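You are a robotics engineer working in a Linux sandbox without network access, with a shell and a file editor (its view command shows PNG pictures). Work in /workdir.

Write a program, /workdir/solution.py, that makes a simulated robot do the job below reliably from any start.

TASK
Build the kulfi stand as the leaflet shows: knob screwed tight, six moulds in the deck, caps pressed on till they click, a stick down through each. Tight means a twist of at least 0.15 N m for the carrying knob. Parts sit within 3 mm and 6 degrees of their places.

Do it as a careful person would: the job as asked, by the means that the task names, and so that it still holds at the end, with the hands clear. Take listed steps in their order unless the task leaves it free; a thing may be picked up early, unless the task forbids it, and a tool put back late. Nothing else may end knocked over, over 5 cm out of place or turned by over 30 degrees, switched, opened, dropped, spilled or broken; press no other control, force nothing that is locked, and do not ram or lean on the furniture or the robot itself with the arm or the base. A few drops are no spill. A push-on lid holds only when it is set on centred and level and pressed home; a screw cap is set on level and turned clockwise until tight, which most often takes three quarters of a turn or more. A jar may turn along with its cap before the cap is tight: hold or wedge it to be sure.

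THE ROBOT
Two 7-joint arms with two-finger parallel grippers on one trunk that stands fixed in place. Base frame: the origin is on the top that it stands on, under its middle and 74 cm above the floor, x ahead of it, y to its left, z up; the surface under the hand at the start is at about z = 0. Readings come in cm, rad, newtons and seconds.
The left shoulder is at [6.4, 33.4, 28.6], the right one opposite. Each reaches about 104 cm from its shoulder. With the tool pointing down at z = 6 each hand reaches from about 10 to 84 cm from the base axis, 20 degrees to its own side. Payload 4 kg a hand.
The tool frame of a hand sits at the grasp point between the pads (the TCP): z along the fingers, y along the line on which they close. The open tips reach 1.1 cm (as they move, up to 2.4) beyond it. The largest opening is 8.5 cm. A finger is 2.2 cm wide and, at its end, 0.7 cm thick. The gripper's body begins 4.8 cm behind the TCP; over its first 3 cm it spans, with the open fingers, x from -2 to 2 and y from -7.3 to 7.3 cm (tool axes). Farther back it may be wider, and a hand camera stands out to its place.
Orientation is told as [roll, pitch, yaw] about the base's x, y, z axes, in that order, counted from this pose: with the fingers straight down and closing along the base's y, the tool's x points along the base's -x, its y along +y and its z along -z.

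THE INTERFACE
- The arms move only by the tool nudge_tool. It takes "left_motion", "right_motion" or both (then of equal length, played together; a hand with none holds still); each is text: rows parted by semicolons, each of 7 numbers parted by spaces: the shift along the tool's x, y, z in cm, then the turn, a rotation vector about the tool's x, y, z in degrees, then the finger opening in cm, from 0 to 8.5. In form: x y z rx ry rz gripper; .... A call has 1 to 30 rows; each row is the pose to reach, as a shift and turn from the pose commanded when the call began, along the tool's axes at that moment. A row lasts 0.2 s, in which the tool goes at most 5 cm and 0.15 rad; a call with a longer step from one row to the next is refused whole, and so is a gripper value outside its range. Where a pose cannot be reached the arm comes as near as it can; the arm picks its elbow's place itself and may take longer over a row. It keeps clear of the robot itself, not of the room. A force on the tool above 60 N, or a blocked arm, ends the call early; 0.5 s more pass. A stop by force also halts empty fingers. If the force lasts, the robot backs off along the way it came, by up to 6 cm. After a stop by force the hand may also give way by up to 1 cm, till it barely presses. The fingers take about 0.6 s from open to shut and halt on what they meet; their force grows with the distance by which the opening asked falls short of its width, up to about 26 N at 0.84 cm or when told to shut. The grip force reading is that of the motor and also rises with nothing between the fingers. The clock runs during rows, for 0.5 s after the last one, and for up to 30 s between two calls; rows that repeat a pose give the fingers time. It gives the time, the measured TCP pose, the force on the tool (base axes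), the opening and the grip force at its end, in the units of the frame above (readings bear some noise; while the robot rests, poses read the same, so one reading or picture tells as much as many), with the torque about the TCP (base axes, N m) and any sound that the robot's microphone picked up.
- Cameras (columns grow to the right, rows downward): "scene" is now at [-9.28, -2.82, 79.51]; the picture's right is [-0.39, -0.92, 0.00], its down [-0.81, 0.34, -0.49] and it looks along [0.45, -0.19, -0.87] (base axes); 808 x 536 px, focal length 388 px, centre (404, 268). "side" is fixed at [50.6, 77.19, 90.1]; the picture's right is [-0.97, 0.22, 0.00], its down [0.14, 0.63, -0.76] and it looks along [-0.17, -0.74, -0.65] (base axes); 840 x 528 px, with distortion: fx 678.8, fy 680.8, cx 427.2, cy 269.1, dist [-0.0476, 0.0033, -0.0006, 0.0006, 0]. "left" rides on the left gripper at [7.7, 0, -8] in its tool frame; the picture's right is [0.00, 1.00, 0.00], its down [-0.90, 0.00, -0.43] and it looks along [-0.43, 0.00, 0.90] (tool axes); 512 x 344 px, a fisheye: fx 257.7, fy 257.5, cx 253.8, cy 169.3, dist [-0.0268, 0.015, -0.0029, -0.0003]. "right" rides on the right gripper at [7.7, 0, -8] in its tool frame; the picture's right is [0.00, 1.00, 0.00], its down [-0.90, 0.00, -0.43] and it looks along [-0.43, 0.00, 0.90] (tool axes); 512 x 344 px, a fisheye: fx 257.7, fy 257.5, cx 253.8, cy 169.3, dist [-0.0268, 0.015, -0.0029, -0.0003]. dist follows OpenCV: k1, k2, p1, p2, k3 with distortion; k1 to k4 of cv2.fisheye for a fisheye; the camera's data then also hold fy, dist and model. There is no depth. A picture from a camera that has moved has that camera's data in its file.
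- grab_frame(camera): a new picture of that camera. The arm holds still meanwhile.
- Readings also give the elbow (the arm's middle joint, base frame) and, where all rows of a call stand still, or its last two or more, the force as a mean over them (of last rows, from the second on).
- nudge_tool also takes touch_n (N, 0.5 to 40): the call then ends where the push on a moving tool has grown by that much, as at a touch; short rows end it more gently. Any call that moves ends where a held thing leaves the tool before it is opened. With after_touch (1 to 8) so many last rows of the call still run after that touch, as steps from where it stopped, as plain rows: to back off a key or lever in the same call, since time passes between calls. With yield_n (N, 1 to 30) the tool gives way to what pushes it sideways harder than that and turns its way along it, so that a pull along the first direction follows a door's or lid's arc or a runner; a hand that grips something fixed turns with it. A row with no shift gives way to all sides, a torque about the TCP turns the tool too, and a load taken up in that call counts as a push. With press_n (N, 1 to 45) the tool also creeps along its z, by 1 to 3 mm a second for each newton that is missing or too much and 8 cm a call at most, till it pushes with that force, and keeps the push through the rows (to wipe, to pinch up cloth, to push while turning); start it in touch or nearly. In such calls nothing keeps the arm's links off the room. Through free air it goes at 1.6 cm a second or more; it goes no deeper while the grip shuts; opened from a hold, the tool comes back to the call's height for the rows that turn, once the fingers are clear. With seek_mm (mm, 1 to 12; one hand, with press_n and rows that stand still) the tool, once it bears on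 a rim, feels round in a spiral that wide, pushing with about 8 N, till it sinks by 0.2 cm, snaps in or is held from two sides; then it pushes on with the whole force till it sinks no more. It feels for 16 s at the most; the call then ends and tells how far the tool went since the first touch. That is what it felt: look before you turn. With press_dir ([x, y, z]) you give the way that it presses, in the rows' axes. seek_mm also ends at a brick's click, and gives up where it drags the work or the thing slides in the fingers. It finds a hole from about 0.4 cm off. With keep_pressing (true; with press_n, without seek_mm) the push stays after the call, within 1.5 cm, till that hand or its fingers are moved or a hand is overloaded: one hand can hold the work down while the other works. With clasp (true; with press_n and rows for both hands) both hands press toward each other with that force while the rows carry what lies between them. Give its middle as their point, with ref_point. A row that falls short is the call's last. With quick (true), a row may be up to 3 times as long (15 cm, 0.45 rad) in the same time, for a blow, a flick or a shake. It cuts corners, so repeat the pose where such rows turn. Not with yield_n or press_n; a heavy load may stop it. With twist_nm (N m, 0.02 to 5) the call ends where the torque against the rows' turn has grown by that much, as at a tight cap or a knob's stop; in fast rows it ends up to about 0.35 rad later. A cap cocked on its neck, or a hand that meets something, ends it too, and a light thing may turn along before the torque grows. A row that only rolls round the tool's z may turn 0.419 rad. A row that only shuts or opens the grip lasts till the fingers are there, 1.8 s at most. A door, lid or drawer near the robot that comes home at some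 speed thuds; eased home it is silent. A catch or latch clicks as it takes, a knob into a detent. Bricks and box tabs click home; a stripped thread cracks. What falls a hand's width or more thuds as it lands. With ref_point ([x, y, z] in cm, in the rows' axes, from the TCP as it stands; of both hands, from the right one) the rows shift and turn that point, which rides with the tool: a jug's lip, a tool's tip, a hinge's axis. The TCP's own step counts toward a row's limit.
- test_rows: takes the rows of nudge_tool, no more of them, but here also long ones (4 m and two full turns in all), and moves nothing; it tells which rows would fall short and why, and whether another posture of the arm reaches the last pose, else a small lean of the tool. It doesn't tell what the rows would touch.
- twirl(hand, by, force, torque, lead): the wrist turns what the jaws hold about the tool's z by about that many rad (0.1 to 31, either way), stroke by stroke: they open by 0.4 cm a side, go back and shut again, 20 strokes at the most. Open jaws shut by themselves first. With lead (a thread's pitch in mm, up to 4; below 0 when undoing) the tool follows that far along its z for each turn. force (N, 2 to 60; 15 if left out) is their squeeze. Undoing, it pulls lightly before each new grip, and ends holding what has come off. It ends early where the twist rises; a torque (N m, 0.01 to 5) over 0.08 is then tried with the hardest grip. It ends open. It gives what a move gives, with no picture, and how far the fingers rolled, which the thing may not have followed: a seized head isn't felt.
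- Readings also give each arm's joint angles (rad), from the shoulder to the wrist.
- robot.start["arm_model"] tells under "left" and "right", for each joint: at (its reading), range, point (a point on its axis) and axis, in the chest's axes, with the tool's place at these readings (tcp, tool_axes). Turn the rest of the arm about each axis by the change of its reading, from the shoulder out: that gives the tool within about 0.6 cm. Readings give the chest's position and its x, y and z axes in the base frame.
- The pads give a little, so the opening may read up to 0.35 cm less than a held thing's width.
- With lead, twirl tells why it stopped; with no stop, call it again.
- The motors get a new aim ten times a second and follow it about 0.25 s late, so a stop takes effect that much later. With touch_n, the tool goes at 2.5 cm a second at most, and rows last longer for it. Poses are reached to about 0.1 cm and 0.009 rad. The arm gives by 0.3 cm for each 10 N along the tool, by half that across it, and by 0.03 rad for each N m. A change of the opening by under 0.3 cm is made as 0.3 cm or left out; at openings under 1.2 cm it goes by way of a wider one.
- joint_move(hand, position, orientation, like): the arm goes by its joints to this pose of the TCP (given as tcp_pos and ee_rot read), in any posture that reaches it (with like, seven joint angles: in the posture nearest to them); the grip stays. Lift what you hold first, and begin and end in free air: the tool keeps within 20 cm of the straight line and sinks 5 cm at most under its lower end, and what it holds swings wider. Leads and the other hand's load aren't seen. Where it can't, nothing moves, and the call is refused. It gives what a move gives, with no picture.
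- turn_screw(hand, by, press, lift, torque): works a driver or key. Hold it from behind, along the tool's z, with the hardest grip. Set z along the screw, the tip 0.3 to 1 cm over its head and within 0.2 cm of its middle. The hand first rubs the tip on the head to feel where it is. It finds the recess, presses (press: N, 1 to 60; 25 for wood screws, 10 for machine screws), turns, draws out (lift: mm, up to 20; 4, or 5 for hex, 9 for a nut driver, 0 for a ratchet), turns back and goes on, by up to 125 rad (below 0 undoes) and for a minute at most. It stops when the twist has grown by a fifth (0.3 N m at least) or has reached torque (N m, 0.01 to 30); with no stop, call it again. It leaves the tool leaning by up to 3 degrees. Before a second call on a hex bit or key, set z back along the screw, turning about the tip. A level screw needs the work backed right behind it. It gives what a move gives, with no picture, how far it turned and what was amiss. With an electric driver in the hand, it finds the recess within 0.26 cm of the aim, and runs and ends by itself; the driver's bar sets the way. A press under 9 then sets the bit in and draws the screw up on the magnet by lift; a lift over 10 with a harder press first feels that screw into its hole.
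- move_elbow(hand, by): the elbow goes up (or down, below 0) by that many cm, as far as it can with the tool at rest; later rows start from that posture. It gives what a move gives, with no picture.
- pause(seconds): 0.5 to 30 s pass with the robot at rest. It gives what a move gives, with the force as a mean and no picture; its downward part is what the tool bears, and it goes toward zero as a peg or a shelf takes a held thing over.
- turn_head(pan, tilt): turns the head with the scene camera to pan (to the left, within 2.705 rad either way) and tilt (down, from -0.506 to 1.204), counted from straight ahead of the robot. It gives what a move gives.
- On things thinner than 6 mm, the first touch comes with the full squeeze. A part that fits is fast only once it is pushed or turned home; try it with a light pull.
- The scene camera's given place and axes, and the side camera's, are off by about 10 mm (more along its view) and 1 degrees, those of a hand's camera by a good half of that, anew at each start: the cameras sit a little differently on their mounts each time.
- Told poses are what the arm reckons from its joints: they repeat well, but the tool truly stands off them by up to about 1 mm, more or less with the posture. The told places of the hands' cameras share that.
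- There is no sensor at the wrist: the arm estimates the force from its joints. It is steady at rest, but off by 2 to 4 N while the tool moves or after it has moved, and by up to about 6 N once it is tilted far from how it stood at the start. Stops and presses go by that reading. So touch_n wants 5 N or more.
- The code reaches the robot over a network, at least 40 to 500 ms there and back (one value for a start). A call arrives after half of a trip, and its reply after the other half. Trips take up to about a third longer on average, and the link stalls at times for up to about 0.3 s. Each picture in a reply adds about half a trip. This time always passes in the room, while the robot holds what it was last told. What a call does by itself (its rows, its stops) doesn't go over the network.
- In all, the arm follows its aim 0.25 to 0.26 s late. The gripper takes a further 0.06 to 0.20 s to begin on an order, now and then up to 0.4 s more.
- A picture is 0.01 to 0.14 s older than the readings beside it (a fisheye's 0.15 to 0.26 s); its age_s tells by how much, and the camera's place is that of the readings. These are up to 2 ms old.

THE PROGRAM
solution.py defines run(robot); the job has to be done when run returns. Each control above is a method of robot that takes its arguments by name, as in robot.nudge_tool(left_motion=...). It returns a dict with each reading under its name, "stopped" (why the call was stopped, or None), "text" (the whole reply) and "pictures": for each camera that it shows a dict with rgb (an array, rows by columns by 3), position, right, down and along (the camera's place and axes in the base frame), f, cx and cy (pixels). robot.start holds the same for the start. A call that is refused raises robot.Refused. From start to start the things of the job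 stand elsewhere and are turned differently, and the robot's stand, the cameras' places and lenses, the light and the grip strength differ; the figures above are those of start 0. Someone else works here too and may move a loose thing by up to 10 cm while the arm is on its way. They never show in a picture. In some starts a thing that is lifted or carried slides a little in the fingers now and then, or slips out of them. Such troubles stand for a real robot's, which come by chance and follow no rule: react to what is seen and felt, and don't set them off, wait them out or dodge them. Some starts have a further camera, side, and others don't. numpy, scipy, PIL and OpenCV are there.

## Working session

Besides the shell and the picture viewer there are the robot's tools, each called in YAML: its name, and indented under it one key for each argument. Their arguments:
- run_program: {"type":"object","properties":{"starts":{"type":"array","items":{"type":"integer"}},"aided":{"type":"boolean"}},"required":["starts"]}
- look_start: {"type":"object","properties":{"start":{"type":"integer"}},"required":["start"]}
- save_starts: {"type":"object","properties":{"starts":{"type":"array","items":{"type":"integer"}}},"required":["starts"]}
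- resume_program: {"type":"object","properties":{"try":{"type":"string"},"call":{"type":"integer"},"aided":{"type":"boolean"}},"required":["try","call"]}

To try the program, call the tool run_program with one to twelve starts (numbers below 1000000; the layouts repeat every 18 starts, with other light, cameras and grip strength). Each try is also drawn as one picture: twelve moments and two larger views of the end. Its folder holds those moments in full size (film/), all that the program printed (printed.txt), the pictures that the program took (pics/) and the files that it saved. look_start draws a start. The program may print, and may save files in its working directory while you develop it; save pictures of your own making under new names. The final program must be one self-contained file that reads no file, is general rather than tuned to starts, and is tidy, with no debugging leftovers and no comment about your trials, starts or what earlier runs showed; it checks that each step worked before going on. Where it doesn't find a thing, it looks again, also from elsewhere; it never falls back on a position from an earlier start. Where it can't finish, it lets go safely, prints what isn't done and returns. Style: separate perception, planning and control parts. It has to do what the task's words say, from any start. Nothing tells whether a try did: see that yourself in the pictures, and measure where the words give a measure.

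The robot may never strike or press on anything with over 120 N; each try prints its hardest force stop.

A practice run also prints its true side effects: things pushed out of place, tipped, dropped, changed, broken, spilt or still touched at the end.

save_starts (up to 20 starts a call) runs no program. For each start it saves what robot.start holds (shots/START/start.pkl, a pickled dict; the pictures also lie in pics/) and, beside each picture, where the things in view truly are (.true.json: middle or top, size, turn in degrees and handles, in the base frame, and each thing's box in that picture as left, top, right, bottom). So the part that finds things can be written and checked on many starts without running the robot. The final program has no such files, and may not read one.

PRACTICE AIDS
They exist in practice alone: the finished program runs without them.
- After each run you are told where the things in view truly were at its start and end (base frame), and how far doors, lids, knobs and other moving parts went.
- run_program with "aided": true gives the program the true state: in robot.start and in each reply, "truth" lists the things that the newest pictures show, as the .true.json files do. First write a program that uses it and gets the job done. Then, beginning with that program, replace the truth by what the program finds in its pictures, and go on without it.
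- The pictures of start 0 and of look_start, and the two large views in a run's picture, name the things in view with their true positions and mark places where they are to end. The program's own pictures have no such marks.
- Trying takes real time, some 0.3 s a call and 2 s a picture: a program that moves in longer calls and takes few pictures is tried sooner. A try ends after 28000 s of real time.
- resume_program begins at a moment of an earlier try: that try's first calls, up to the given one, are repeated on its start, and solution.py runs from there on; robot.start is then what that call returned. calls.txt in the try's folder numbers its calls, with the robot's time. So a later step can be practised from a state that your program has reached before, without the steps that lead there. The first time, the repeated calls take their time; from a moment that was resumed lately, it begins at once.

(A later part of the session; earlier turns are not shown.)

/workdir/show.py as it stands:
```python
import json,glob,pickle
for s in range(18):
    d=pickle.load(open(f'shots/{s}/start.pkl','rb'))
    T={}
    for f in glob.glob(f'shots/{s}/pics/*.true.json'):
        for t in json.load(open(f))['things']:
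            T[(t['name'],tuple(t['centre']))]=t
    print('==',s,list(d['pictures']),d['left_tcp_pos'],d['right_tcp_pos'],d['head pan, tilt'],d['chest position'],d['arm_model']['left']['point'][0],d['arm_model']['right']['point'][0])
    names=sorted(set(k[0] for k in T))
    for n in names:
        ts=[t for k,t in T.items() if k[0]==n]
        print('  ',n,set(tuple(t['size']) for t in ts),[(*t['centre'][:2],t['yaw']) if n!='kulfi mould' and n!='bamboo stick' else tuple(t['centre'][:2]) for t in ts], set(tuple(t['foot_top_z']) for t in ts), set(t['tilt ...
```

```bash
cd /workdir && python show.py; cat runs/008_start0/calls.txt | tail -130 | cut -c1-170
```

```text
== 0 ['scene', 'right', 'left', 'side'] [45.45, -6.95, 37.29] [39.06, -48.7, 31.56] [-0.398, 1.065] [0.02, 0.0, 28.58] [6.0, 33.0, -12.83] [6.0, -33.0, -12.83]
   bamboo stick {(0.6, 0.6, 13.5)} [(47.2, -48.8), (46.8, -53.3), (46.4, -57.8), (51.2, -49.2), (50.8, -53.6), (50.4, -58.1)] {(0.6, 14.1)} {0}
   carrying knob {(3.0, 3.0, 2.8)} [(42.8, -39.5, -77.0)] {(0.0, 2.8)} {0}
   kulfi mould {(4.4, 4.4, 8.5)} [(7.6, -13.6), (47.4, -6.7), (9.5, 3.3), (32.0, 1.2), (39.9, -9.3), (25.9, -3.1)] {(0.0, 8.5)} {0}
   kulfi stand base {(18.4, 18.4, 8.8)} [(37.8, -23.0, -90.0)] {(0.0, 8.8)} {0}
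   mould cap {(5.0, 5.0, 2.0)} [(15.2, -24.1, 163.0)] {(0.0, 2.0)} {0}
   six-hole deck {(18.4, 18.4, 2.2)} [(48.6, 7.3, -91.0)] {(0.0, 2.2)} {0}
== 1 ['scene', 'right', 'left', 'side'] [45.65, -5.56, 37.32] [40.64, -59.55, 30.31] [-0.393, 1.164] [0.01, 0.0, 28.58] [6.0, 33.0, -12.83] [6.0, -33.0, -12.83]
   bamboo stick {(0.6, 0.6, 13.5)} [(39.4, -38.8), (39.8, -43.2), (40.2, -47.7), (43.3, -38.4), (43.8, -42.8), (44.2, -47.3)] {(0.6, 14.1)} {0}
   carrying knob {(3.0, 3.0, 2.8)} [(12.4, -42.6, 106.0)] {(0.0, 2.8)} {0}
   kulfi mould {(4.4, 4.4, 8.5)} [(9.7, -12.1), (48.5, -12.6), (29.6, 5.4), (27.8, -4.0), (28.5, -36.4), (10.9, -1.9)] {(0.0, 8.5)} {0}
   kulfi stand base {(18.4, 18.4, 8.8)} [(34.9, -19.8, -89.0)] {(0.0, 8.8)} {0}
   mould cap {(5.0, 5.0, 2.0)} [(50.9, -31.3, 93.0)] {(0.0, 2.0)} {0}
   six-hole deck {(18.4, 18.4, 2.2)} [(45.3, 6.9, -91.0)] {(0.0, 2.2)} {0}
== 2 ['scene', 'right', 'left', 'side'] [49.29, 30.79, 29.68] [44.42, -11.92, 27.5] [0.243, 1.026] [0.01, 0.01, 28.58] [6.0, 33.0, -12.83] [6.0, -33.0, -12.83]
   bamboo stick {(0.6, 0.6, 13.5)} [(42.4, -17.7), (42.6, -22.2), (42.8, -26.7), (46.4, -17.5), (46.6, -22.0), (46.8, -26.5)] {(0.6, 14.1)} {0}
   carrying knob {(3.0, 3.0, 2.8)} [(31.1, -12.4, 66.0)] {(0.0, 2.8)} {0}
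   kulfi mould {(4.4, 4.4, 8.5)} [(13.8, 8.1), (10.1, 22.1), (24.0, 38.3), (36.3, 18.6), (27.1, 7.6), (25.5, 14.7)] {(0.0, 8.5)} {0}
   kulfi stand base {(18.4, 18.4, 8.8)} [(42.0, 0.9, -1.0)] {(0.0, 8.8)} {0}
   mould cap {(5.0, 5.0, 2.0)} [(25.7, -29.0, 113.0)] {(0.0, 2.0)} {0}
   six-hole deck {(18.4, 18.4, 2.2)} [(41.6, 33.4, 94.0)] {(0.0, 2.2)} {0}
== 3 ['scene', 'right', 'left', 'side'] [45.68, -4.97, 37.33] [44.8, -43.77, 35.18] [-0.183, 1.136] [0.01, 0.0, 28.58] [6.0, 33.0, -12.83] [6.0, -33.0, -12.83]
   bamboo stick {(0.6, 0.6, 13.5)} [(44.8, -32.9), (44.1, -37.4), (43.5, -41.8), (48.7, -33.5), (48.1, -37.9), (47.5, -42.4)] {(0.6, 14.1)} {0}
   carrying knob {(3.0, 3.0, 2.8)} [(49.6, -2.6, -16.0)] {(0.0, 2.8)} {0}
   kulfi mould {(4.4, 4.4, 8.5)} [(24.6, 21.0), (11.5, -4.5), (3.5, 8.1), (21.5, 0.6), (23.0, 7.5), (42.6, -1.9)] {(0.0, 8.5)} {0}
   kulfi stand base {(18.4, 18.4, 8.8)} [(37.4, -17.7, -88.0)] {(0.0, 8.8)} {0}
   mould cap {(5.0, 5.0, 2.0)} [(18.4, -34.3, -34.0)] {(0.0, 2.0)} {0}
   six-hole deck {(18.4, 18.4, 2.2)} [(45.3, 12.2, -91.0)] {(0.0, 2.2)} {0}
== 4 ['scene', 'right', 'left', 'side'] [45.54, -6.45, 37.39] [36.93, -55.7, 34.17] [-0.337, 1.073] [0.0, 0.0, 28.58] [6.0, 33.0, -12.83] [6.0, -33.0, -12.83]
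   bamboo stick {(0.6, 0.6, 13.5)} [(43.3, -45.6), (43.5, -50.1), (43.6, -54.6), (47.3, -45.5), (47.5, -50.0), (47.6, -54.5)] {(0.6, 14.1)} {0}
   carrying knob {(3.0, 3.0, 2.8)} [(25.8, -32.6, 5.0)] {(0.0, 2.8)} {0}
   kulfi mould {(4.4, 4.4, 8.5)} [(26.1, -17.3), (26.4, -26.3), (16.5, -13.7), (26.4, 7.9), (26.1, -5.1), (10.9, 0.0)] {(0.0, 8.5)} {0}
   kulfi stand base {(18.4, 18.4, 8.8)} [(41.7, -30.2, 166.0)] {(0.0, 8.8)} {0}
   mould cap {(5.0, 5.0, 2.0)} [(27.0, -50.9, -116.0)] {(0.0, 2.0)} {0}
   six-hole deck {(18.4, 18.4, 2.2)} [(47.7, 1.3, -92.0)] {(0.0, 2.2)} {0}
== 5 ['scene', 'right', 'left', 'side'] [45.55, -6.17, 37.37] [43.45, -61.52, 26.98] [-0.784, 1.031] [-0.02, 0.01, 28.57] [6.0, 33.0, -12.83] [6.0, -33.0, -12.83]
   bamboo stick {(0.6, 0.6, 13.5)} [(42.9, -57.5), (42.4, -62.0), (42.0, -66.4), (46.9, -57.9), (46.4, -62.4), (45.9, -66.8)] {(0.6, 14.1)} {0}
   carrying knob {(3.0, 3.0, 2.8)} [(51.5, -75.8, -154.0)] {(0.0, 2.8)} {0}
   kulfi mould {(4.4, 4.4, 8.5)} [(34.9, -23.0), (15.2, -6.4), (24.8, -24.8), (29.2, -9.0), (21.5, -34.4), (12.6, -20.7)] {(0.0, 8.5)} {0}
   kulfi stand base {(18.4, 18.4, 8.8)} [(39.5, -41.4, 173.0)] {(0.0, 8.8)} {0}
   mould cap {(5.0, 5.0, 2.0)} [(24.6, -75.2, 0.0)] {(0.0, 2.0)} {0}
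   six-hole deck {(18.4, 18.4, 2.2)} [(45.5, -7.4, -93.0)] {(0.0, 2.2)} {0}
== 6 ['scene', 'right', 'left', 'side'] [45.13, 8.88, 26.3] [46.44, -28.17, 34.73] [-0.164, 1.094] [0.0, 0.0, 28.59] [6.0, 33.0, -12.83] [6.0, -33.0, -12.83]
   bamboo stick {(0.6, 0.6, 13.5)} [(35.9, -27.4), (36.5, -31.9), (37.2, -36.3), (39.8, -26.8), (40.5, -31.3), (41.1, -35.7)] {(0.6, 14.1)} {0}
   carrying knob {(3.0, 3.0, 2.8)} [(44.8, 9.4, -82.0)] {(0.0, 2.8)} {0}
   kulfi mould {(4.4, 4.4, 8.5)} [(11.9, -0.5), (13.9, 20.3), (17.2, 13.0), (20.6, 0.0), (36.9, 9.5), (25.0, 19.6)] {(0.0, 8.5)} {0}
   kulfi stand base {(18.4, 18.4, 8.8)} [(35.6, -6.0, -88.0)] {(0.0, 8.8)} {0}
   mould cap {(5.0, 5.0, 2.0)} [(11.0, -9.4, 70.0)] {(0.0, 2.0)} {0}
   six-hole deck {(18.4, 18.4, 2.2)} [(43.1, 27.2, -93.0)] {(0.0, 2.2)} {0}
== 7 ['scene', 'right', 'left', 'side'] [54.1, -5.16, 28.7] [42.44, -45.52, 33.24] [-0.321, 1.141] [-0.01, 0.0, 28.56] [6.0, 33.0, -12.83] [6.0, -33.0, -12.83]
   bamboo stick {(0.6, 0.6, 13.5)} [(41.9, -48.8), (42.1, -53.3), (42.3, -57.8), (45.9, -48.6), (46.1, -53.1), (46.3, -57.6)] {(0.6, 14.1)} {0}
   carrying knob {(3.0, 3.0, 2.8)} [(51.8, -44.0, 125.0)] {(0.0, 2.8)} {0}
   kulfi mould {(4.4, 4.4, 8.5)} [(23.7, 5.4), (18.3, -10.4), (28.0, -7.9), (39.7, -12.6), (49.1, -13.2), (25.9, -19.5)] {(0.0, 8.5)} {0}
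   kulfi stand base {(18.4, 18.4, 8.8)} [(40.9, -30.0, -97.0)] {(0.0, 8.8)} {0}
   mould cap {(5.0, 5.0, 2.0)} [(27.5, -63.9, -107.0)] {(0.0, 2.0)} {0}
   six-hole deck {(18.4, 18.4, 2.2)} [(48.4, 1.8, -90.0)] {(0.0, 2.2)} {0}
== 8 ['scene', 'right', 'left', 'side'] [45.97, -0.65, 37.31] [42.19, -57.35, 26.7] [-0.534, 1.019] [-0.01, -0.0, 28.57] [6.0, 33.0, -12.83] [6.0, -33.0, -12.83]
   bamboo stick {(0.6, 0.6, 13.5)} [(43.3, -49.4), (43.6, -53.9), (44.0, -58.4), (47.3, -49.1), (47.6, -53.6), (48.0, -58.0)] {(0.6, 14.1)} {0}
   carrying knob {(3.0, 3.0, 2.8)} [(55.8, -59.3, 154.0)] {(0.0, 2.8)} {0}
   kulfi mould {(4.4, 4.4, 8.5)} [(18.1, -18.2), (31.2, -12.6), (1.2, -12.7), (14.8, -36.5), (38.9, -12.3), (24.4, -0.3)] {(0.0, 8.5)} {0}
   kulfi stand base {(18.4, 18.4, 8.8)} [(36.8, -29.0, -91.0)] {(0.0, 8.8)} {0}
   mould cap {(5.0, 5.0, 2.0)} [(27.5, -46.9, 0.0)] {(0.0, 2.0)} {0}
   six-hole deck {(18.4, 18.4, 2.2)} [(42.7, 2.4, -97.0)] {(0.0, 2.2)} {0}
== 9 ['scene', 'right', 'left', 'side'] [45.78, 4.37, 37.27] [44.48, -40.64, 33.98] [-0.169, 1.101] [-0.0, 0.01, 28.58] [6.0, 33.0, -12.83] [6.0, -33.0, -12.83]
   bamboo stick {(0.6, 0.6, 13.5)} [(34.7, -32.4), (35.4, -36.8), (36.2, -41.3), (38.6, -31.7), (39.4, -36.1), (40.2, -40.6)] {(0.6, 14.1)} {0}
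   carrying knob {(3.0, 3.0, 2.8)} [(46.4, -27.8, 0.0)] {(0.0, 2.8)} {0}
   kulfi mould {(4.4, 4.4, 8.5)} [(33.6, 9.8), (40.8, 6.4), (29.7, 21.7), (18.5, -7.0), (14.5, 6.0), (22.5, 10.3)] {(0.0, 8.5)} {0}
   kulfi stand base {(18.4, 18.4, 8.8)} [(39.5, -9.2, -86.0)] {(0.0, 8.8)} {0}
   mould cap {(5.0, 5.0, 2.0)} [(15.2, -44.3, 49.0)] {(0.0, 2.0)} {0}
   six-hole deck {(18.4, 18.4, 2.2)} [(49.5, 23.2, -89.0)] {(0.0, 2.2)} {0}
== 10 ['scene', 'right', 'left', 'side'] [45.84, -3.68, 37.23] [41.86, -62.55, 29.99] [-0.716, 0.962] [0.01, -0.01, 28.58] [6.0, 33.0, -12.83] [6.0, -33.0, -12.83]
   bamboo stick {(0.6, 0.6, 13.5)} [(42.8, -70.5), (42.8, -75.0), (42.8, -79.5), (46.8, -70.5), (46.8, -75.0), (46.8, -79.5)] {(0.6, 14.1)} {0}
   carrying knob {(3.0, 3.0, 2.8)} [(46.9, -35.8, -15.0)] {(0.0, 2.8)} {0}
   kulfi mould {(4.4, 4.4, 8.5)} [(13.7, -20.9), (34.9, -33.0), (28.4, -13.4), (23.8, -28.7), (16.8, -7.5), (23.8, -42.8)] {(0.0, 8.5)} {0}
   kulfi stand base {(18.4, 18.4, 8.8)} [(39.7, -54.1, -170.0)] {(0.0, 8.8)} {0}
   mould cap {(5.0, 5.0, 2.0)} [(26.4, -75.7, 133.0)] {(0.0, 2.0)} {0}
   six-hole deck {(18.4, 18.4, 2.2)} [(48.4, -17.3, -97.0)] {(0.0, 2.2)} {0}
== 11 ['scene', 'right', 'left', 'side'] [45.61, -5.84, 37.27] [46.48, -59.14, 26.37] [-0.309, 1.105] [-0.0, 0.01, 28.58] [6.0, 33.0, -12.83] [6.0, -33.0, -12.83]
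   bamboo stick {(0.6, 0.6, 13.5)} [(44.2, -37.1), (44.9, -41.5), (45.6, -46.0), (48.1, -36.5), (48.8, -40.9), (49.5, -45.4)] {(0.6, 14.1)} {0}
   carrying knob {(3.0, 3.0, 2.8)} [(13.4, -40.1, -160.0)] {(0.0, 2.8)} {0}
   kulfi mould {(4.4, 4.4, 8.5)} [(25.1, -24.6), (29.5, 4.2), (8.2, 18.5), (26.1, -34.8), (40.0, -3.5), (23.8, -7.0)] {(0.0, 8.5)} {0}
   kulfi stand base {(18.4, 18.4, 8.8)} [(40.3, -20.8, -87.0)] {(0.0, 8.8)} {0}
   mould cap {(5.0, 5.0, 2.0)} [(25.4, -16.1, 175.0)] {(0.0, 2.0)} {0}
   six-hole deck {(18.4, 18.4, 2.2)} [(51.4, 13.1, -94.0)] {(0.0, 2.2)} {0}
== 12 ['scene', 'right', 'left', 'side'] [36.96, -6.99, 37.3] [39.83, -56.58, 31.78] [-0.616, 0.934] [0.0, -0.01, 28.58] [6.0, 33.0, -12.83] [6.0, -33.0, -12.83]
   bamboo stick {(0.6, 0.6, 13.5)} [(45.1, -56.9), (44.4, -61.3), (43.6, -65.8), (49.0, -57.5), (48.3, -62.0), (47.6, -66.4)] {(0.6, 14.1)} {0}
   carrying knob {(3.0, 3.0, 2.8)} [(36.3, -63.1, -103.0)] {(0.0, 2.8)} {0}
   kulfi mould {(4.4, 4.4, 8.5)} [(20.0, -31.8), (24.5, -19.6), (31.1, -9.9), (11.4, -21.5), (37.6, -24.6), (22.8, -9.2)] {(0.0, 8.5)} {0}
   kulfi stand base {(18.4, 18.4, 8.8)} [(37.8, -38.0, -90.0)] {(0.0, 8.8)} {0}
   mould cap {(5.0, 5.0, 2.0)} [(18.7, -75.0, -50.0)] {(0.0, 2.0)} {0}
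   six-hole deck {(18.4, 18.4, 2.2)} [(52.5, -7.5, -88.0)] {(0.0, 2.2)} {0}
== 13 ['scene', 'right', 'left', 'side'] [45.9, -3.0, 37.38] [17.3, -66.08, 30.94] [-0.548, 1.012] [0.0, -0.02, 28.57] [6.0, 33.0, -12.83] [6.0, -33.0, -12.83]
   bamboo stick {(0.6, 0.6, 13.5)} [(46.9, -58.9), (47.2, -63.4), (47.5, -67.9), (50.9, -58.6), (51.2, -63.1), (51.5, -67.6)] {(0.6, 14.1)} {0}
   carrying knob {(3.0, 3.0, 2.8)} [(12.0, -42.4, -128.0)] {(0.0, 2.8)} {0}
   kulfi mould {(4.4, 4.4, 8.5)} [(19.4, -29.3), (29.7, -14.7), (12.4, -8.8), (22.6, -35.9), (43.5, -22.6), (30.7, -24.0)] {(0.0, 8.5)} {0}
   kulfi stand base {(18.4, 18.4, 8.8)} [(37.8, -38.0, -90.0)] {(0.0, 8.8)} {0}
   mould cap {(5.0, 5.0, 2.0)} [(39.9, -62.1, 71.0)] {(0.0, 2.0)} {0}
   six-hole deck {(18.4, 18.4, 2.2)} [(47.8, -8.2, -93.0)] {(0.0, 2.2)} {0}
== 14 ['scene', 'right', 'left', 'side'] [45.66, -5.35, 37.29] [42.91, -45.67, 36.06] [-0.517, 1.045] [-0.0, -0.01, 28.59] [6.0, 33.0, -12.83] [6.0, -33.0, -12.83]
   bamboo stick {(0.6, 0.6, 13.5)} [(38.3, -40.5), (37.2, -44.8), (36.1, -49.2), (42.2, -41.4), (41.1, -45.8), (40.0, -50.2)] {(0.6, 14.1)} {0}
   carrying knob {(3.0, 3.0, 2.8)} [(49.4, -47.6, -13.0)] {(0.0, 2.8)} {0}
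   kulfi mould {(4.4, 4.4, 8.5)} [(17.5, -13.6), (13.6, -24.4), (26.2, -34.1), (24.0, 0.9), (21.3, -25.9), (15.4, 7.6)] {(0.0, 8.5)} {0}
   kulfi stand base {(18.4, 18.4, 8.8)} [(41.0, -25.0, -82.0)] {(0.0, 8.8)} {0}
   mould cap {(5.0, 5.0, 2.0)} [(16.1, -38.1, -115.0)] {(0.0, 2.0)} {0}
   six-hole deck {(18.4, 18.4, 2.2)} [(43.0, 0.1, -62.0)] {(0.0, 2.2)} {0}
== 15 ['scene', 'right', 'left', 'side'] [45.97, 0.87, 36.81] [42.34, -51.24, 32.14] [-0.164, 1.11] [-0.0, -0.0, 28.57] [6.0, 33.0, -12.83] [6.0, -33.0, -12.83]
   bamboo stick {(0.6, 0.6, 13.5)} [(40.9, -40.5), (40.1, -44.9), (39.3, -49.3), (44.8, -41.2), (44.0, -45.6), (43.3, -50.0)] {(0.6, 14.1)} {0}
   carrying knob {(3.0, 3.0, 2.8)} [(55.3, -46.3, 162.0)] {(0.0, 2.8)} {0}
   kulfi mould {(4.4, 4.4, 8.5)} [(21.3, -14.2), (20.0, -3.5), (9.6, 7.2), (30.6, 5.3), (32.7, 18.0), (11.6, 16.5)] {(0.0, 8.5)} {0}
   kulfi stand base {(18.4, 18.4, 8.8)} [(37.8, -18.0, -90.0)] {(0.0, 8.8)} {0}
   mould cap {(5.0, 5.0, 2.0)} [(16.5, -34.8, -80.0)] {(0.0, 2.0)} {0}
   six-hole deck {(18.4, 18.4, 2.2)} [(46.8, 11.5, -90.0)] {(0.0, 2.2)} {0}
== 16 ['scene', 'right', 'left', 'side'] [45.37, -7.59, 37.47] [41.37, -47.16, 34.88] [-0.421, 1.065] [0.01, -0.01, 28.56] [6.0, 33.0, -12.83] [6.0, -33.0, -12.83]
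   bamboo stick {(0.6, 0.6, 13.5)} [(42.6, -35.9), (43.4, -40.3), (44.1, -44.8), (46.6, -35.2), (47.3, -39.7), (48.1, -44.1)] {(0.6, 14.1)} {0}
   carrying knob {(3.0, 3.0, 2.8)} [(21.2, -27.1, 75.0)] {(0.0, 2.8)} {0}
   kulfi mould {(4.4, 4.4, 8.5)} [(31.5, 4.5), (19.2, -10.8), (13.7, 3.1), (13.5, -20.8), (23.9, 0.7), (27.7, 18.6)] {(0.0, 8.5)} {0}
   kulfi stand base {(18.4, 18.4, 8.8)} [(41.2, -14.3, 95.0)] {(0.0, 8.8)} {0}
   mould cap {(5.0, 5.0, 2.0)} [(31.7, -30.3, 144.0)] {(0.0, 2.0)} {0}
   six-hole deck {(18.4, 18.4, 2.2)} [(48.5, 12.2, -92.0)] {(0.0, 2.2)} {0}
== 17 ['scene', 'right', 'left', 'side'] [42.31, 18.06, 35.2] [42.99, -16.31, 28.21] [0.113, 1.201] [-0.02, -0.0, 28.59] [6.0, 33.0, -12.83] [6.0, -33.0, -12.83]
   bamboo stick {(0.6, 0.6, 13.5)} [(42.5, -16.2), (42.3, -20.7), (42.1, -25.2), (46.5, -16.4), (46.3, -20.8), (46.1, -25.3)] {(0.6, 14.1)} {0}
   carrying knob {(3.0, 3.0, 2.8)} [(28.3, -23.4, -95.0)] {(0.0, 2.8)} {0}
   kulfi mould {(4.4, 4.4, 8.5)} [(28.9, 16.9), (29.3, 24.9), (16.9, 39.2), (8.9, 12.6), (8.6, 23.4), (22.9, 0.4)] {(0.0, 8.5)} {0}
   kulfi stand base {(18.4, 18.4, 8.8)} [(41.5, 0.1, 12.0)] {(0.0, 8.8)} {0}
   mould cap {(5.0, 5.0, 2.0)} [(11.2, -4.7, 163.0)] {(0.0, 2.0)} {0}
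   six-hole deck {(18.4, 18.4, 2.2)} [(50.3, 32.6, -95.0)] {(0.0, 2.2)} {0}
56 254.2 s nudge_tool
57 255.4 s nudge_tool
58 256.6 s nudge_tool
59 257.8 s nudge_tool
60 259.1 s nudge_tool
61 260.3 s nudge_tool
62 261.5 s nudge_tool
63 262.8 s nudge_tool
64 264.0 s nudge_tool
65 265.2 s nudge_tool
66 266.4 s nudge_tool
67 268.1 s nudge_tool
68 270.4 s nudge_tool
69 271.5 s pause
70 272.5 s nudge_tool
71 275.3 s nudge_tool
72 277.9 s nudge_tool
73 280.8 s nudge_tool
74 283.4 s nudge_tool
75 284.7 s nudge_tool
76 288.5 s joint_move
77 288.6 s grab_frame
78 290.3 s nudge_tool
79 291.3 s nudge_tool
80 291.4 s grab_frame
81 292.3 s nudge_tool
82 293.7 s nudge_tool
83 293.9 s grab_frame
84 295.4 s nudge_tool
85 295.5 s grab_frame
86 297.0 s nudge_tool
87 297.1 s grab_frame
88 298.2 s nudge_tool
89 300.7 s nudge_tool
90 301.9 s nudge_tool
91 303.0 s nudge_tool
92 303.1 s grab_frame
93 304.2 s nudge_tool
94 307.2 s nudge_tool
95 308.2 s nudge_tool
96 308.3 s grab_frame
97 309.2 s nudge_tool
98 311.1 s nudge_tool
99 311.2 s grab_frame
100 312.8 s nudge_tool
101 312.9 s grab_frame
102 314.9 s nudge_tool
103 315.1 s grab_frame
104 316.1 s nudge_tool
105 318.6 s nudge_tool
106 319.9 s nudge_tool
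107 320.9 s nudge_tool
108 321.0 s grab_frame
109 322.1 s nudge_tool
110 325.1 s nudge_tool
111 326.5 s nudge_tool
112 326.6 s grab_frame
113 327.5 s nudge_tool
114 329.0 s nudge_tool
115 329.2 s grab_frame
116 330.9 s nudge_tool
117 331.0 s grab_frame
118 333.5 s nudge_tool
119 333.6 s grab_frame
120 335.6 s nudge_tool
121 335.8 s grab_frame
122 337.1 s nudge_tool
123 338.3 s nudge_tool
124 339.5 s nudge_tool
125 340.7 s nudge_tool
126 342.0 s nudge_tool
127 342.1 s grab_frame
128 343.8 s nudge_tool
129 344.8 s nudge_tool
130 345.0 s grab_frame
131 346.1 s nudge_tool
132 348.3 s nudge_tool
133 349.7 s nudge_tool
134 349.9 s grab_frame
135 350.8 s nudge_tool
136 352.2 s nudge_tool
137 352.3 s grab_frame
138 353.8 s nudge_tool
139 353.9 s grab_frame
140 355.6 s nudge_tool
141 355.8 s grab_frame
142 357.9 s nudge_tool
143 358.0 s grab_frame
144 359.3 s nudge_tool
145 360.5 s nudge_tool
146 361.7 s nudge_tool
147 363.0 s nudge_tool
148 364.2 s nudge_tool
149 364.3 s grab_frame
150 366.1 s nudge_tool
151 367.1 s nudge_tool
152 367.2 s grab_frame
153 368.3 s nudge_tool
154 372.1 s nudge_tool
155 372.2 s grab_frame
156 373.4 s nudge_tool
157 373.5 s grab_frame
158 374.8 s nudge_tool
159 374.9 s grab_frame
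160 376.6 s nudge_tool
161 376.7 s grab_frame
162 379.6 s nudge_tool
163 379.7 s grab_frame
164 381.5 s nudge_tool
165 381.6 s grab_frame
166 382.9 s nudge_tool
167 384.2 s nudge_tool
168 385.2 s nudge_tool
169 385.3 s grab_frame
170 389.0 s nudge_tool
171 389.1 s grab_frame
172 390.3 s nudge_tool
173 390.5 s grab_frame
174 392.7 s nudge_tool
175 392.8 s grab_frame
176 394.3 s nudge_tool
177 394.5 s grab_frame
178 397.8 s nudge_tool
179 398.0 s grab_frame
180 399.7 s nudge_tool
181 399.8 s grab_frame
182 401.1 s nudge_tool
183 402.3 s nudge_tool
184 403.3 s nudge_tool
185 403.4 s grab_frame
```

View /workdir/start0/pics/000_scene.png

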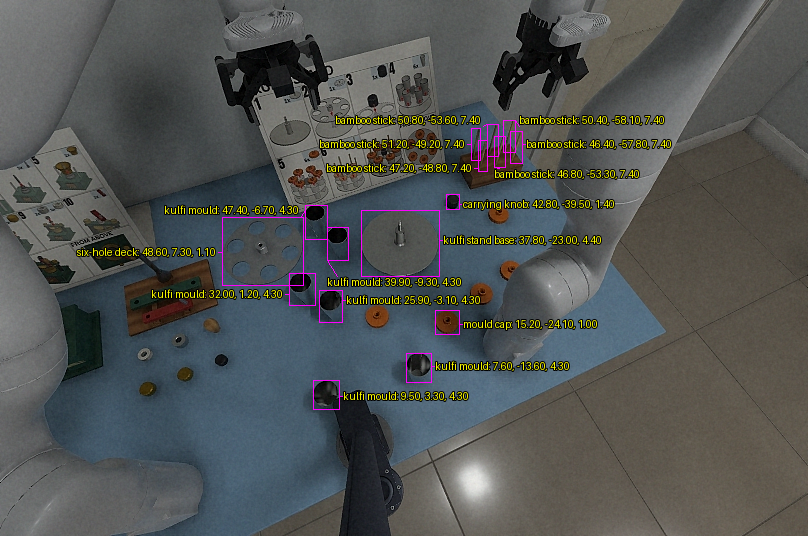

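```bash
cd /workdir && grep -n "" runs/008_start0/printed.txt | sed -n 30,140p | cut -c1-260; ls runs/008_start0/pics | tr '\n' ' '; cat m2.py m3.py
```

```text
30:     T kulfi mould [35.4, -16.8, 4.9] 0 [0.6, 9.1]
31:r go [ 35.43 -16.75  15.24] g6  -> [35.47, -16.75, 15.31] [0.0, 0.004, -2.77] F [-1.1, 0.1, 1.2] M [0.03, -0.33, -0.12] w 6.02 0.0 q [0.38, 0.29, -0.15, 2.09, 0.06, 0.76, -0.2] t 320.9 
32:r go [ 35.43 -16.75  20.24] g6  -> [35.52, -16.76, 20.28] [0.0, 0.004, -2.772] F [0.9, 0.1, -0.3] M [0.08, 0.0, 0.0] w 6.02 0.1 q [0.37, 0.2, -0.16, 2.0, 0.04, 0.93, -0.18] t 322.1 
33:r fly [ 34.69 -47.96  20.  ] -> [34.78, -47.93, 20.2] [0.003, 0.006, 1.995] F [0.0, 0.8, 1.0] M [-0.23, -0.12, -0.05] w 7.01 0.0 q [-0.16, 0.17, 0.36, 2.05, -0.07, 0.93, -0.58] t 325.1 
34:r go [ 34.69 -47.96   6.  ] g7  -> [34.72, -48.07, 6.09] [0.007, 0.005, 1.998] F [-0.5, 0.9, 1.7] M [-0.03, -0.23, 0.08] w 6.94 0.1 q [-0.29, 0.49, 0.26, 2.24, -0.26, 0.44, -0.39] t 326.5 
35:r go [ 34.69 -47.96   2.3 ] g7  -> [34.76, -48.07, 2.5] [0.005, 0.005, 1.999] F [0.1, 0.3, 1.0] M [0.01, -0.05, -0.14] w 7.01 0.0 q [-0.34, 0.59, 0.18, 2.26, -0.32, 0.31, -0.35] t 327.5 
36:r go [ 34.69 -47.96   2.3 ] g0  -> [34.73, -48.01, 2.63] [0.0, 0.007, 1.998] F [-1.1, 0.5, 3.1] M [-0.11, -0.3, 0.0] w 4.99 25.5 q [-0.35, 0.58, 0.18, 2.27, -0.32, 0.3, -0.34] t 329.0 
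37:r go [ 34.69 -47.96  16.  ] g0  -> [34.77, -48.0, 16.18] [0.003, 0.005, 1.997] F [0.1, 0.1, 0.2] M [-0.07, 0.04, -0.04] w 4.99 25.7 q [-0.17, 0.25, 0.37, 2.12, -0.12, 0.78, -0.53] t 330.9 
38:r fly [ 41.82 -17.77  14.  ] -> [41.88, -17.7, 13.98] [0.009, 0.004, 2.466] F [-0.5, -0.3, 1.0] M [0.0, -0.22, -0.11] w 4.99 25.7 q [0.49, 0.41, 0.12, 1.94, -0.06, 0.79, -1.02] t 333.5 
39:r go [ 41.82 -17.77   9.  ] g0 {'touch_n': 6} -> [41.91, -17.79, 11.7] [0.005, 0.002, 2.466] F [0.1, -0.8, 0.9] M [0.05, 0.0, -0.05] w 4.96 24.8 q [0.48, 0.45, 0.11, 1.98, -0.07, 0.72, -1.01] t 335.6 stopped in row 2 (right hand): the force on the tool chan
40:     T kulfi mould [41.7, -17.8, 4.9] 0 [0.6, 9.1]
41:r go [ 41.91 -17.79  11.5 ] g0  -> [41.92, -17.79, 11.7] [0.005, 0.002, 2.466] F [-1.1, -1.1, 4.8] M [0.04, -0.05, -0.08] w 4.96 24.8 q [0.48, 0.45, 0.11, 1.97, -0.07, 0.72, -1.01] t 337.1 
42:r go [ 41.91 -17.79  11.3 ] g0  -> [41.96, -17.78, 11.69] [0.007, 0.002, 2.466] F [-1.7, -1.8, 9.4] M [0.02, 0.05, -0.06] w 4.96 25.4 q [0.48, 0.46, 0.11, 1.97, -0.07, 0.72, -1.01] t 338.3 
43:r go [ 41.91 -17.79  11.1 ] g0  -> [41.97, -17.76, 11.71] [0.007, 0.002, 2.466] F [-2.2, -2.6, 13.8] M [0.05, 0.09, -0.09] w 4.96 25.1 q [0.48, 0.46, 0.11, 1.97, -0.07, 0.72, -1.01] t 339.5 
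44:r go [ 41.97 -17.76  11.51] g0  -> [41.96, -17.74, 11.69] [0.007, 0.004, 2.464] F [-2.0, -3.1, 15.8] M [0.06, 0.16, -0.1] w 4.99 25.2 q [0.48, 0.46, 0.11, 1.97, -0.07, 0.72, -1.01] t 340.7 
45:r go [ 41.97 -17.76  11.31] g0  -> [42.08, -17.8, 11.33] [0.003, 0.009, 2.465] F [0.4, -1.9, 13.9] M [-0.25, 0.12, -0.1] w 4.99 25.8 q [0.49, 0.46, 0.12, 1.98, -0.06, 0.7, -1.01] t 342.0 
46:     T kulfi mould [41.8, -17.7, 4.8] 0 [0.6, 9.1]
47:r go [ 41.97 -17.76  11.31] g6.2  -> [42.06, -17.81, 11.33] [0.005, 0.009, 2.463] F [0.6, 0.1, 2.2] M [0.04, 0.1, 0.0] w 6.21 0.1 q [0.49, 0.46, 0.12, 1.98, -0.06, 0.71, -1.01] t 343.8 
48:r go [ 41.97 -17.76  16.31] g6.2  -> [41.85, -17.82, 15.78] [0.005, 0.003, 2.47] F [0.1, -0.8, 0.2] M [0.08, 0.02, -0.06] w 6.21 0.1 q [0.49, 0.38, 0.12, 1.92, -0.05, 0.84, -1.02] t 344.8 
49:r go [ 41.85 -17.82  20.78] g6.2  -> [41.82, -17.77, 20.75] [0.005, 0.003, 2.471] F [-0.8, -0.6, 0.1] M [0.06, -0.17, -0.01] w 6.21 0.0 q [0.5, 0.3, 0.13, 1.84, -0.04, 1.0, -1.03] t 346.1 
50:r fly [ 21.99 -11.46  20.  ] -> [21.92, -11.51, 19.88] [0.002, 0.005, -2.78] F [-0.2, -0.2, 0.3] M [-0.12, 0.02, -0.04] w 7.01 0.1 q [0.74, 0.06, -0.2, 2.19, 0.02, 0.89, -0.59] t 348.3 
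51:r go [ 21.99 -11.46   6.  ] g7  -> [21.98, -11.47, 5.96] [0.0, 0.0, -2.784] F [0.9, 0.8, 0.7] M [0.05, -0.01, 0.08] w 7.01 0.0 q [0.83, 0.43, -0.13, 2.41, 0.17, 0.31, -0.75] t 349.7 
52:r go [ 21.99 -11.46   2.3 ] g7  -> [21.97, -11.46, 2.21] [0.0, 0.0, -2.782] F [-0.4, 0.2, 0.4] M [0.13, -0.13, -0.07] w 7.01 0.1 q [0.88, 0.56, -0.06, 2.44, 0.21, 0.15, -0.78] t 350.8 
53:r go [ 21.99 -11.46   2.3 ] g0  -> [21.97, -11.47, 2.23] [0.0, 0.002, -2.782] F [0.0, 0.2, 0.0] M [0.14, -0.08, -0.05] w 4.96 26.1 q [0.89, 0.56, -0.05, 2.44, 0.21, 0.15, -0.78] t 352.2 
54:r go [ 21.99 -11.46  16.  ] g0  -> [21.97, -11.45, 16.03] [0.0, 0.004, -2.782] F [0.0, 0.2, -0.5] M [0.03, -0.14, -0.12] w 4.96 25.6 q [0.73, 0.14, -0.22, 2.26, 0.05, 0.74, -0.63] t 353.8 
55:r fly [ 35.51 -16.8   14.  ] -> [35.57, -16.82, 13.93] [0.0, 0.0, -2.764] F [-0.5, 0.0, -1.1] M [0.03, -0.21, 0.04] w 4.96 26.2 q [0.4, 0.32, -0.12, 2.11, 0.06, 0.72, -0.18] t 355.6 
56:r go [ 35.51 -16.8    9.  ] g0 {'touch_n': 6} -> [35.55, -16.76, 11.3] [0.002, 0.002, -2.762] F [-0.6, -1.2, 1.9] M [0.24, -0.26, -0.11] w 4.96 25.7 q [0.41, 0.38, -0.11, 2.14, 0.07, 0.62, -0.2] t 357.9 stopped in row 2 (right hand): the force on the tool c
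57:     T kulfi mould [35.4, -16.8, 4.9] 0 [0.6, 9.1]
58:r go [ 35.55 -16.76  11.1 ] g0  -> [35.58, -16.74, 11.29] [0.002, 0.002, -2.762] F [-1.5, -1.2, 6.3] M [0.15, -0.32, -0.06] w 4.96 25.9 q [0.41, 0.38, -0.11, 2.14, 0.07, 0.62, -0.2] t 359.3 
59:r go [ 35.55 -16.76  10.9 ] g0  -> [35.61, -16.71, 11.25] [0.0, 0.002, -2.762] F [-2.5, -1.3, 10.1] M [0.08, -0.27, -0.13] w 4.96 25.6 q [0.41, 0.38, -0.11, 2.14, 0.07, 0.62, -0.2] t 360.5 
60:r go [ 35.55 -16.76  10.7 ] g0  -> [35.62, -16.7, 11.15] [-0.003, 0.004, -2.763] F [-1.5, -0.5, 11.8] M [0.23, -0.18, -0.07] w 4.96 25.9 q [0.41, 0.38, -0.11, 2.14, 0.07, 0.62, -0.19] t 361.7 
61:r go [ 35.55 -16.76  10.5 ] g0  -> [35.62, -16.66, 11.04] [-0.005, 0.004, -2.763] F [-1.5, 0.1, 12.4] M [0.25, -0.06, -0.11] w 4.96 26.0 q [0.4, 0.38, -0.12, 2.14, 0.06, 0.61, -0.19] t 363.0 
62:r go [ 35.62 -16.66  10.84] g0  -> [35.66, -16.6, 10.86] [-0.007, 0.005, -2.763] F [-1.2, 0.2, 14.1] M [0.3, 0.0, -0.04] w 4.96 26.3 q [0.4, 0.39, -0.12, 2.15, 0.06, 0.6, -0.19] t 364.2 
63:     T kulfi mould [35.4, -16.7, 4.9] 1 [0.6, 9.2]
64:r go [ 35.62 -16.66  10.84] g6.2  -> [35.62, -16.64, 10.81] [-0.007, 0.005, -2.763] F [-1.0, -0.1, 1.9] M [0.11, -0.23, 0.04] w 6.21 0.0 q [0.41, 0.39, -0.12, 2.15, 0.07, 0.6, -0.19] t 366.1 
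65:r go [ 35.62 -16.66  15.84] g6.2  -> [35.52, -16.79, 15.29] [0.0, 0.0, -2.763] F [0.2, -0.3, 0.6] M [-0.05, -0.08, -0.1] w 6.21 0.0 q [0.4, 0.29, -0.12, 2.09, 0.05, 0.76, -0.18] t 367.1 
66:r go [ 35.52 -16.79  20.29] g6.2  -> [35.55, -16.73, 20.31] [0.0, 0.002, -2.763] F [-1.3, 0.2, 1.1] M [-0.13, -0.26, -0.1] w 6.21 0.1 q [0.39, 0.2, -0.13, 2.0, 0.03, 0.94, -0.16] t 368.3 
67:r fly [ 47.2 -48.8  20. ] -> [47.13, -48.8, 20.0] [0.002, -0.005, 1.492] F [-0.5, 0.4, -0.3] M [-0.04, -0.03, -0.13] w 2.5 0.1 q [-0.06, 0.44, 0.45, 1.7, -0.22, 1.06, -1.07] t 372.1 
68:r go [ 47.2 -48.8  14.8] g2.5  -> [47.08, -48.83, 14.77] [0.004, -0.005, 1.496] F [0.0, 0.1, -0.2] M [-0.03, -0.1, 0.06] w 2.5 0.0 q [-0.08, 0.51, 0.42, 1.78, -0.26, 0.92, -1.03] t 373.4 
69:r go [ 47.2 -48.8  14.8] g0  -> [47.07, -48.83, 14.8] [0.002, -0.005, 1.496] F [-0.1, -0.1, -0.2] M [0.0, -0.15, 0.07] w 0.58 24.2 q [-0.08, 0.51, 0.42, 1.78, -0.26, 0.91, -1.03] t 374.8 
70:r go [ 47.2 -48.8  27. ] g0  -> [47.09, -48.75, 27.07] [0.004, -0.005, 1.496] F [-0.3, -0.5, 0.0] M [-0.09, -0.15, -0.04] w 0.58 24.0 q [-0.04, 0.36, 0.47, 1.56, -0.17, 1.26, -1.11] t 376.6 
71:     T bamboo stick [47.1, -48.7, 19.6] 0 [12.9, 26.4]
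72:r fly [ 41.82 -17.77  26.  ] -> [41.8, -17.68, 26.03] [-0.004, 0.002, 2.995] F [-0.1, 1.1, -0.1] M [-0.2, -0.22, -0.02] w 0.58 24.2 q [0.4, 0.24, 0.0, 1.74, -0.0, 1.16, -0.55] t 379.6 
73:     T bamboo stick [41.8, -17.7, 18.6] 1 [11.8, 25.3]
74:r go [ 41.82 -17.77  22.  ] g0 {'touch_n': 6} -> [41.87, -17.75, 24.42] [-0.004, 0.0, 2.993] F [-0.6, 0.5, 1.5] M [-0.3, -0.05, -0.05] w 0.58 23.6 q [0.4, 0.26, 0.0, 1.77, -0.0, 1.11, -0.54] t 381.5 stopped in row 1 (right hand): the force on the tool chang
75:     T bamboo stick [41.8, -17.7, 17.0] 1 [10.2, 23.7]
76:r go [ 41.87 -17.75  14.42] g0 {'touch_n': 10} -> [41.94, -17.73, 24.32] [-0.004, 0.0, 2.993] F [-0.2, -0.9, -0.4] M [0.02, -0.11, -0.1] w 0.58 23.9 q [0.4, 0.26, 0.0, 1.77, -0.0, 1.11, -0.54] t 382.9 stopped in row 1 (right hand): the force on the tool cha
77:     T bamboo stick [41.7, -17.7, 17.1] 2 [10.3, 23.8]
78:r go [ 41.94 -17.73  24.32] g2  -> [41.84, -17.72, 24.34] [-0.004, 0.0, 2.993] F [0.1, -0.8, 0.0] M [0.13, -0.03, -0.09] w 1.98 0.1 q [0.4, 0.26, 0.0, 1.77, -0.0, 1.11, -0.55] t 384.2 
79:     | heard: thud
80:r go [ 41.94 -17.73  30.32] g2  -> [41.83, -17.72, 30.41] [-0.006, 0.002, 2.993] F [0.0, -0.4, -0.9] M [0.0, -0.08, -0.08] w 1.98 0.1 q [0.4, 0.2, 0.0, 1.64, -0.0, 1.3, -0.55] t 385.2 
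81:     T bamboo stick [45.8, -16.1, 0.3] 90 [-0.1, 0.7]
82:r fly [ 46.8 -53.3  20. ] -> [46.84, -53.23, 20.2] [0.0, 0.002, 1.506] F [-0.2, 1.0, -0.2] M [-0.05, -0.12, -0.02] w 2.5 0.0 q [-0.15, 0.46, 0.45, 1.65, -0.22, 1.08, -0.97] t 389.0 
83:r go [ 46.8 -53.3  14.8] g2.5  -> [46.8, -53.3, 14.97] [0.0, 0.002, 1.504] F [-0.1, -0.5, 0.6] M [-0.09, -0.23, -0.19] w 2.5 0.2 q [-0.18, 0.53, 0.43, 1.73, -0.26, 0.94, -0.93] t 390.3 
84:r go [ 46.8 -53.3  14.8] g0  -> [46.81, -53.29, 15.01] [0.0, 0.002, 1.504] F [-0.1, -0.3, 1.0] M [-0.13, -0.23, -0.2] w 0.58 24.6 q [-0.18, 0.53, 0.43, 1.73, -0.26, 0.94, -0.93] t 392.7 
85:r go [ 46.8 -53.3  27. ] g0  -> [46.82, -53.32, 27.21] [-0.002, 0.002, 1.504] F [0.1, 0.5, 0.2] M [-0.12, 0.07, -0.04] w 0.58 24.3 q [-0.14, 0.39, 0.47, 1.51, -0.18, 1.28, -1.0] t 394.3 
86:     T bamboo stick [46.8, -53.3, 19.5] 0 [12.8, 26.3]
87:r fly [ 35.51 -16.8   26.  ] -> [35.36, -16.82, 26.03] [0.005, -0.003, 3.004] F [0.2, -1.2, 0.1] M [0.16, -0.11, -0.02] w 0.58 24.6 q [0.46, 0.13, -0.04, 1.88, 0.01, 1.14, -0.65] t 397.8 
88:     T bamboo stick [35.3, -16.9, 18.4] 1 [11.6, 25.1]
89:r go [ 35.51 -16.8   22.  ] g0 {'touch_n': 6} -> [35.42, -16.8, 24.52] [0.004, 0.0, 3.004] F [0.0, -0.7, 1.1] M [0.06, -0.13, -0.11] w 0.58 24.2 q [0.46, 0.14, -0.05, 1.92, 0.01, 1.09, -0.65] t 399.7 stopped in row 1 (right hand): the force on the tool chan
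90:     T bamboo stick [35.3, -16.8, 16.9] 1 [10.1, 23.6]
91:r go [ 35.42 -16.8   14.52] g0 {'touch_n': 10} -> [35.43, -16.81, 24.51] [0.004, 0.0, 3.002] F [0.3, -0.4, 2.2] M [0.09, -0.1, -0.1] w 0.58 23.9 q [0.46, 0.14, -0.05, 1.92, 0.01, 1.08, -0.65] t 401.1 stopped in row 1 (right hand): the force on the tool chan
92:     T bamboo stick [35.2, -16.8, 16.9] 2 [10.2, 23.7]
93:r go [ 35.43 -16.81  24.51] g2  -> [35.42, -16.83, 24.5] [0.004, 0.0, 3.002] F [0.4, -0.4, 0.9] M [0.05, -0.1, -0.1] w 1.98 0.0 q [0.46, 0.14, -0.05, 1.92, 0.01, 1.08, -0.65] t 402.3 
94:     | heard: thud
95:r go [ 35.43 -16.81  30.51] g2  -> [35.36, -16.81, 30.52] [0.002, 0.0, 3.002] F [0.6, -0.4, -0.6] M [-0.03, -0.08, -0.2] w 1.98 0.0 q [0.46, 0.08, -0.05, 1.78, 0.0, 1.28, -0.65] t 403.3 
96:     T bamboo stick [45.8, -16.1, 0.3] 90 [-0.1, 0.7]
096_right.json 096_right.png 099_right.json 099_right.png 102_right.json 102_right.png 104_right.json 104_right.png 106_right.json 106_right.png 112_right.json 112_right.png 116_right.json 116_right.png 119_right.json 119_right.png 121_right.json 121_right.png 123_right.json 123_right.png 129_right.json 129_right.png 133_right.json 133_right.png 136_right.json 136_right.png 138_right.json 138_right.png 140_right.json 140_right.png 143_right.json 143_right.png 149_right.json 149_right.png 152_right.json 152_right.png 156_right.json 156_right.png 159_right.json 159_right.png 162_right.json 162_right.png 164_right.json 164_right.png 166_right.json 166_right.png 172_right.json 172_right.png 175_right.json 175_right.png 178_right.json 178_right.png 181_right.json 181_right.png 183_right.json 183_right.png 185_right.json 185_right.png 187_right.json 187_right.png 189_right.json 189_right.png 193_right.json 193_right.png 195_right.json 195_right.png 197_right.json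 197_right.png 199_right.json 199_right.png 202_right.json 202_right.png 204_right.json 204_right.png 206_right.json 206_right.png 210_right.json 210_right.png from vis0 import *
import glob
np.set_printoptions(suppress=True,linewidth=200)
X=np.load('cal_r0.npy')
L=lambda f:load('runs/'+f).moved(X)
def rev(c,prof): return [circ([c[0],c[1],z],r,max(16,int(r*14))) for r,z in prof]
ims=[]
cap=[(2.5,0),(2.5,1.0),(.75,1.0),(.75,2),(.5,2)]
for f in('004_start0/pics/047_right.png','004_start0/pics/049_right.png'):
    c=L(f);cv=rev((15.2,-24.1),cap);ims.append(draw(c,cv,sc=4 if '049' in f else 6))
c=L('004_start0/pics/047_right.png');ims.append(draw(c,rev((7.6,-13.6),[(2.2,8.5),(1.4,0)]),sc=3))
c=L('003_start0/pics/018_right.png');ims.append(draw(c,rev((42.8,-39.5),[(1.5,0),(1.5,2.8)]),sc=5))
c=L('003_start0/pics/021_right.png')
S=np.array([(47.2, -48.8), (46.8, -53.3), (46.4, -57.8), (51.2, -49.2), (50.8, -53.6), (50.4, -58.1)])
cv=[np.array([[*s,z] for z in (4,14.1)]) for s in S]
a=np.radians(-5);u=np.array([np.cos(a),np.sin(a)]);v=np.array([-u[1],u[0]])
for z in (0,4): cv.append(np.array([[*(S.mean(0)+i*4*u+j*7*v),z] for i in(-1,1) for j in(-1,1)]))
ims.append(draw(c,cv,sc=3))
fs=sorted(glob.glob('runs/005_start0/pics/*right.png'));print(fs)
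ims.append(draw(load(fs[4]),[],box=(0,0,512,344),sc=1))
cv2.imwrite('v/a.png',tile(ims,3))
c=L('003_start0/pics/026_right.png')
for uv in [(32,59),(82,124),(157,117),(268,110),(365,203),(61,220)]: print(c.hit(uv,1.0))
from vis0 import *
import pickle
np.set_printoptions(suppress=True,linewidth=200,precision=2)
tops=[]
for s in range(18):
    d=pickle.load(open(f'shots/{s}/start.pkl','rb'));P=d['pictures']
    out=[s]
    for h in('left','right'):
        p=P[h];g=p['rgb'].max(2);yy,xx=np.nonzero(cv2.blur(g,(3,3))>25);r=np.hypot(xx-p['cx'],yy-p['cy']).max()
        R=Rot.from_euler('xyz',d[h+'_ee_rot']).as_matrix()@np.diag([-1,1,-1])
        out+=[p['rgb'].shape[:2],p['f'],round(r),R.T@(p['position']-np.array(d[h+'_tcp_pos'])),R.T@p['along']]
    print(*out,P['scene']['position'],P['scene']['f'],P['scene'].get('model'))
    c=Cam(P['scene']);X,Y=np.meshgrid(np.arange(80,-15,-.4),np.arange(70,-100,-.4),indexing='ij')
    uv=c.proj(np.stack([X,Y,0*X],-1)).astype(np.float32);t=cv2.remap(c.rgb[...,::-1],uv[...,0],uv[...,1],cv2.INTER_LINEAR)
    t=np.clip(t*1.4,0,255).astype(np.uint8)
    for x in (0,50,60,70): t[int((80-x)/.4),::4]=(0,255,0)
    cv2.putText(t,str(s),(5,20),0,.7,(0,255,255),2);tops.append(t)
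cv2.imwrite('v/a.png',tile(tops[:16],4))
X=np.load('cal_r0.npy');a=load('runs/003_start0/pics/006_right.png').moved(X);b=load('runs/003_start0/pics/008_right.png').moved(X)
def tri(u,v):
    u=(1023.5-np.array(u[0]))/2-.25,(687.5-u[1])/2-.25;v=(1023.5-(v[0]-1024))/2-.25,(687.5-v[1])/2-.25
    A=[];B=[]
    for c,w in((a,u),(b,v)):
        r=c.ray(w);M=np.eye(3)-np.outer(r,r);A.append(M);B.append(M@c.p)
    return np.linalg.lstsq(np.vstack(A),np.concatenate(B),rcond=None)[0]
print('bottom left',tri((318,573),(1156,541)),'bottom right',tri((906,538),(1754,572)),'top mid 3|4',tri((818,128),(1590,122)),'top left',tri((300,85),(1140,128)))
```

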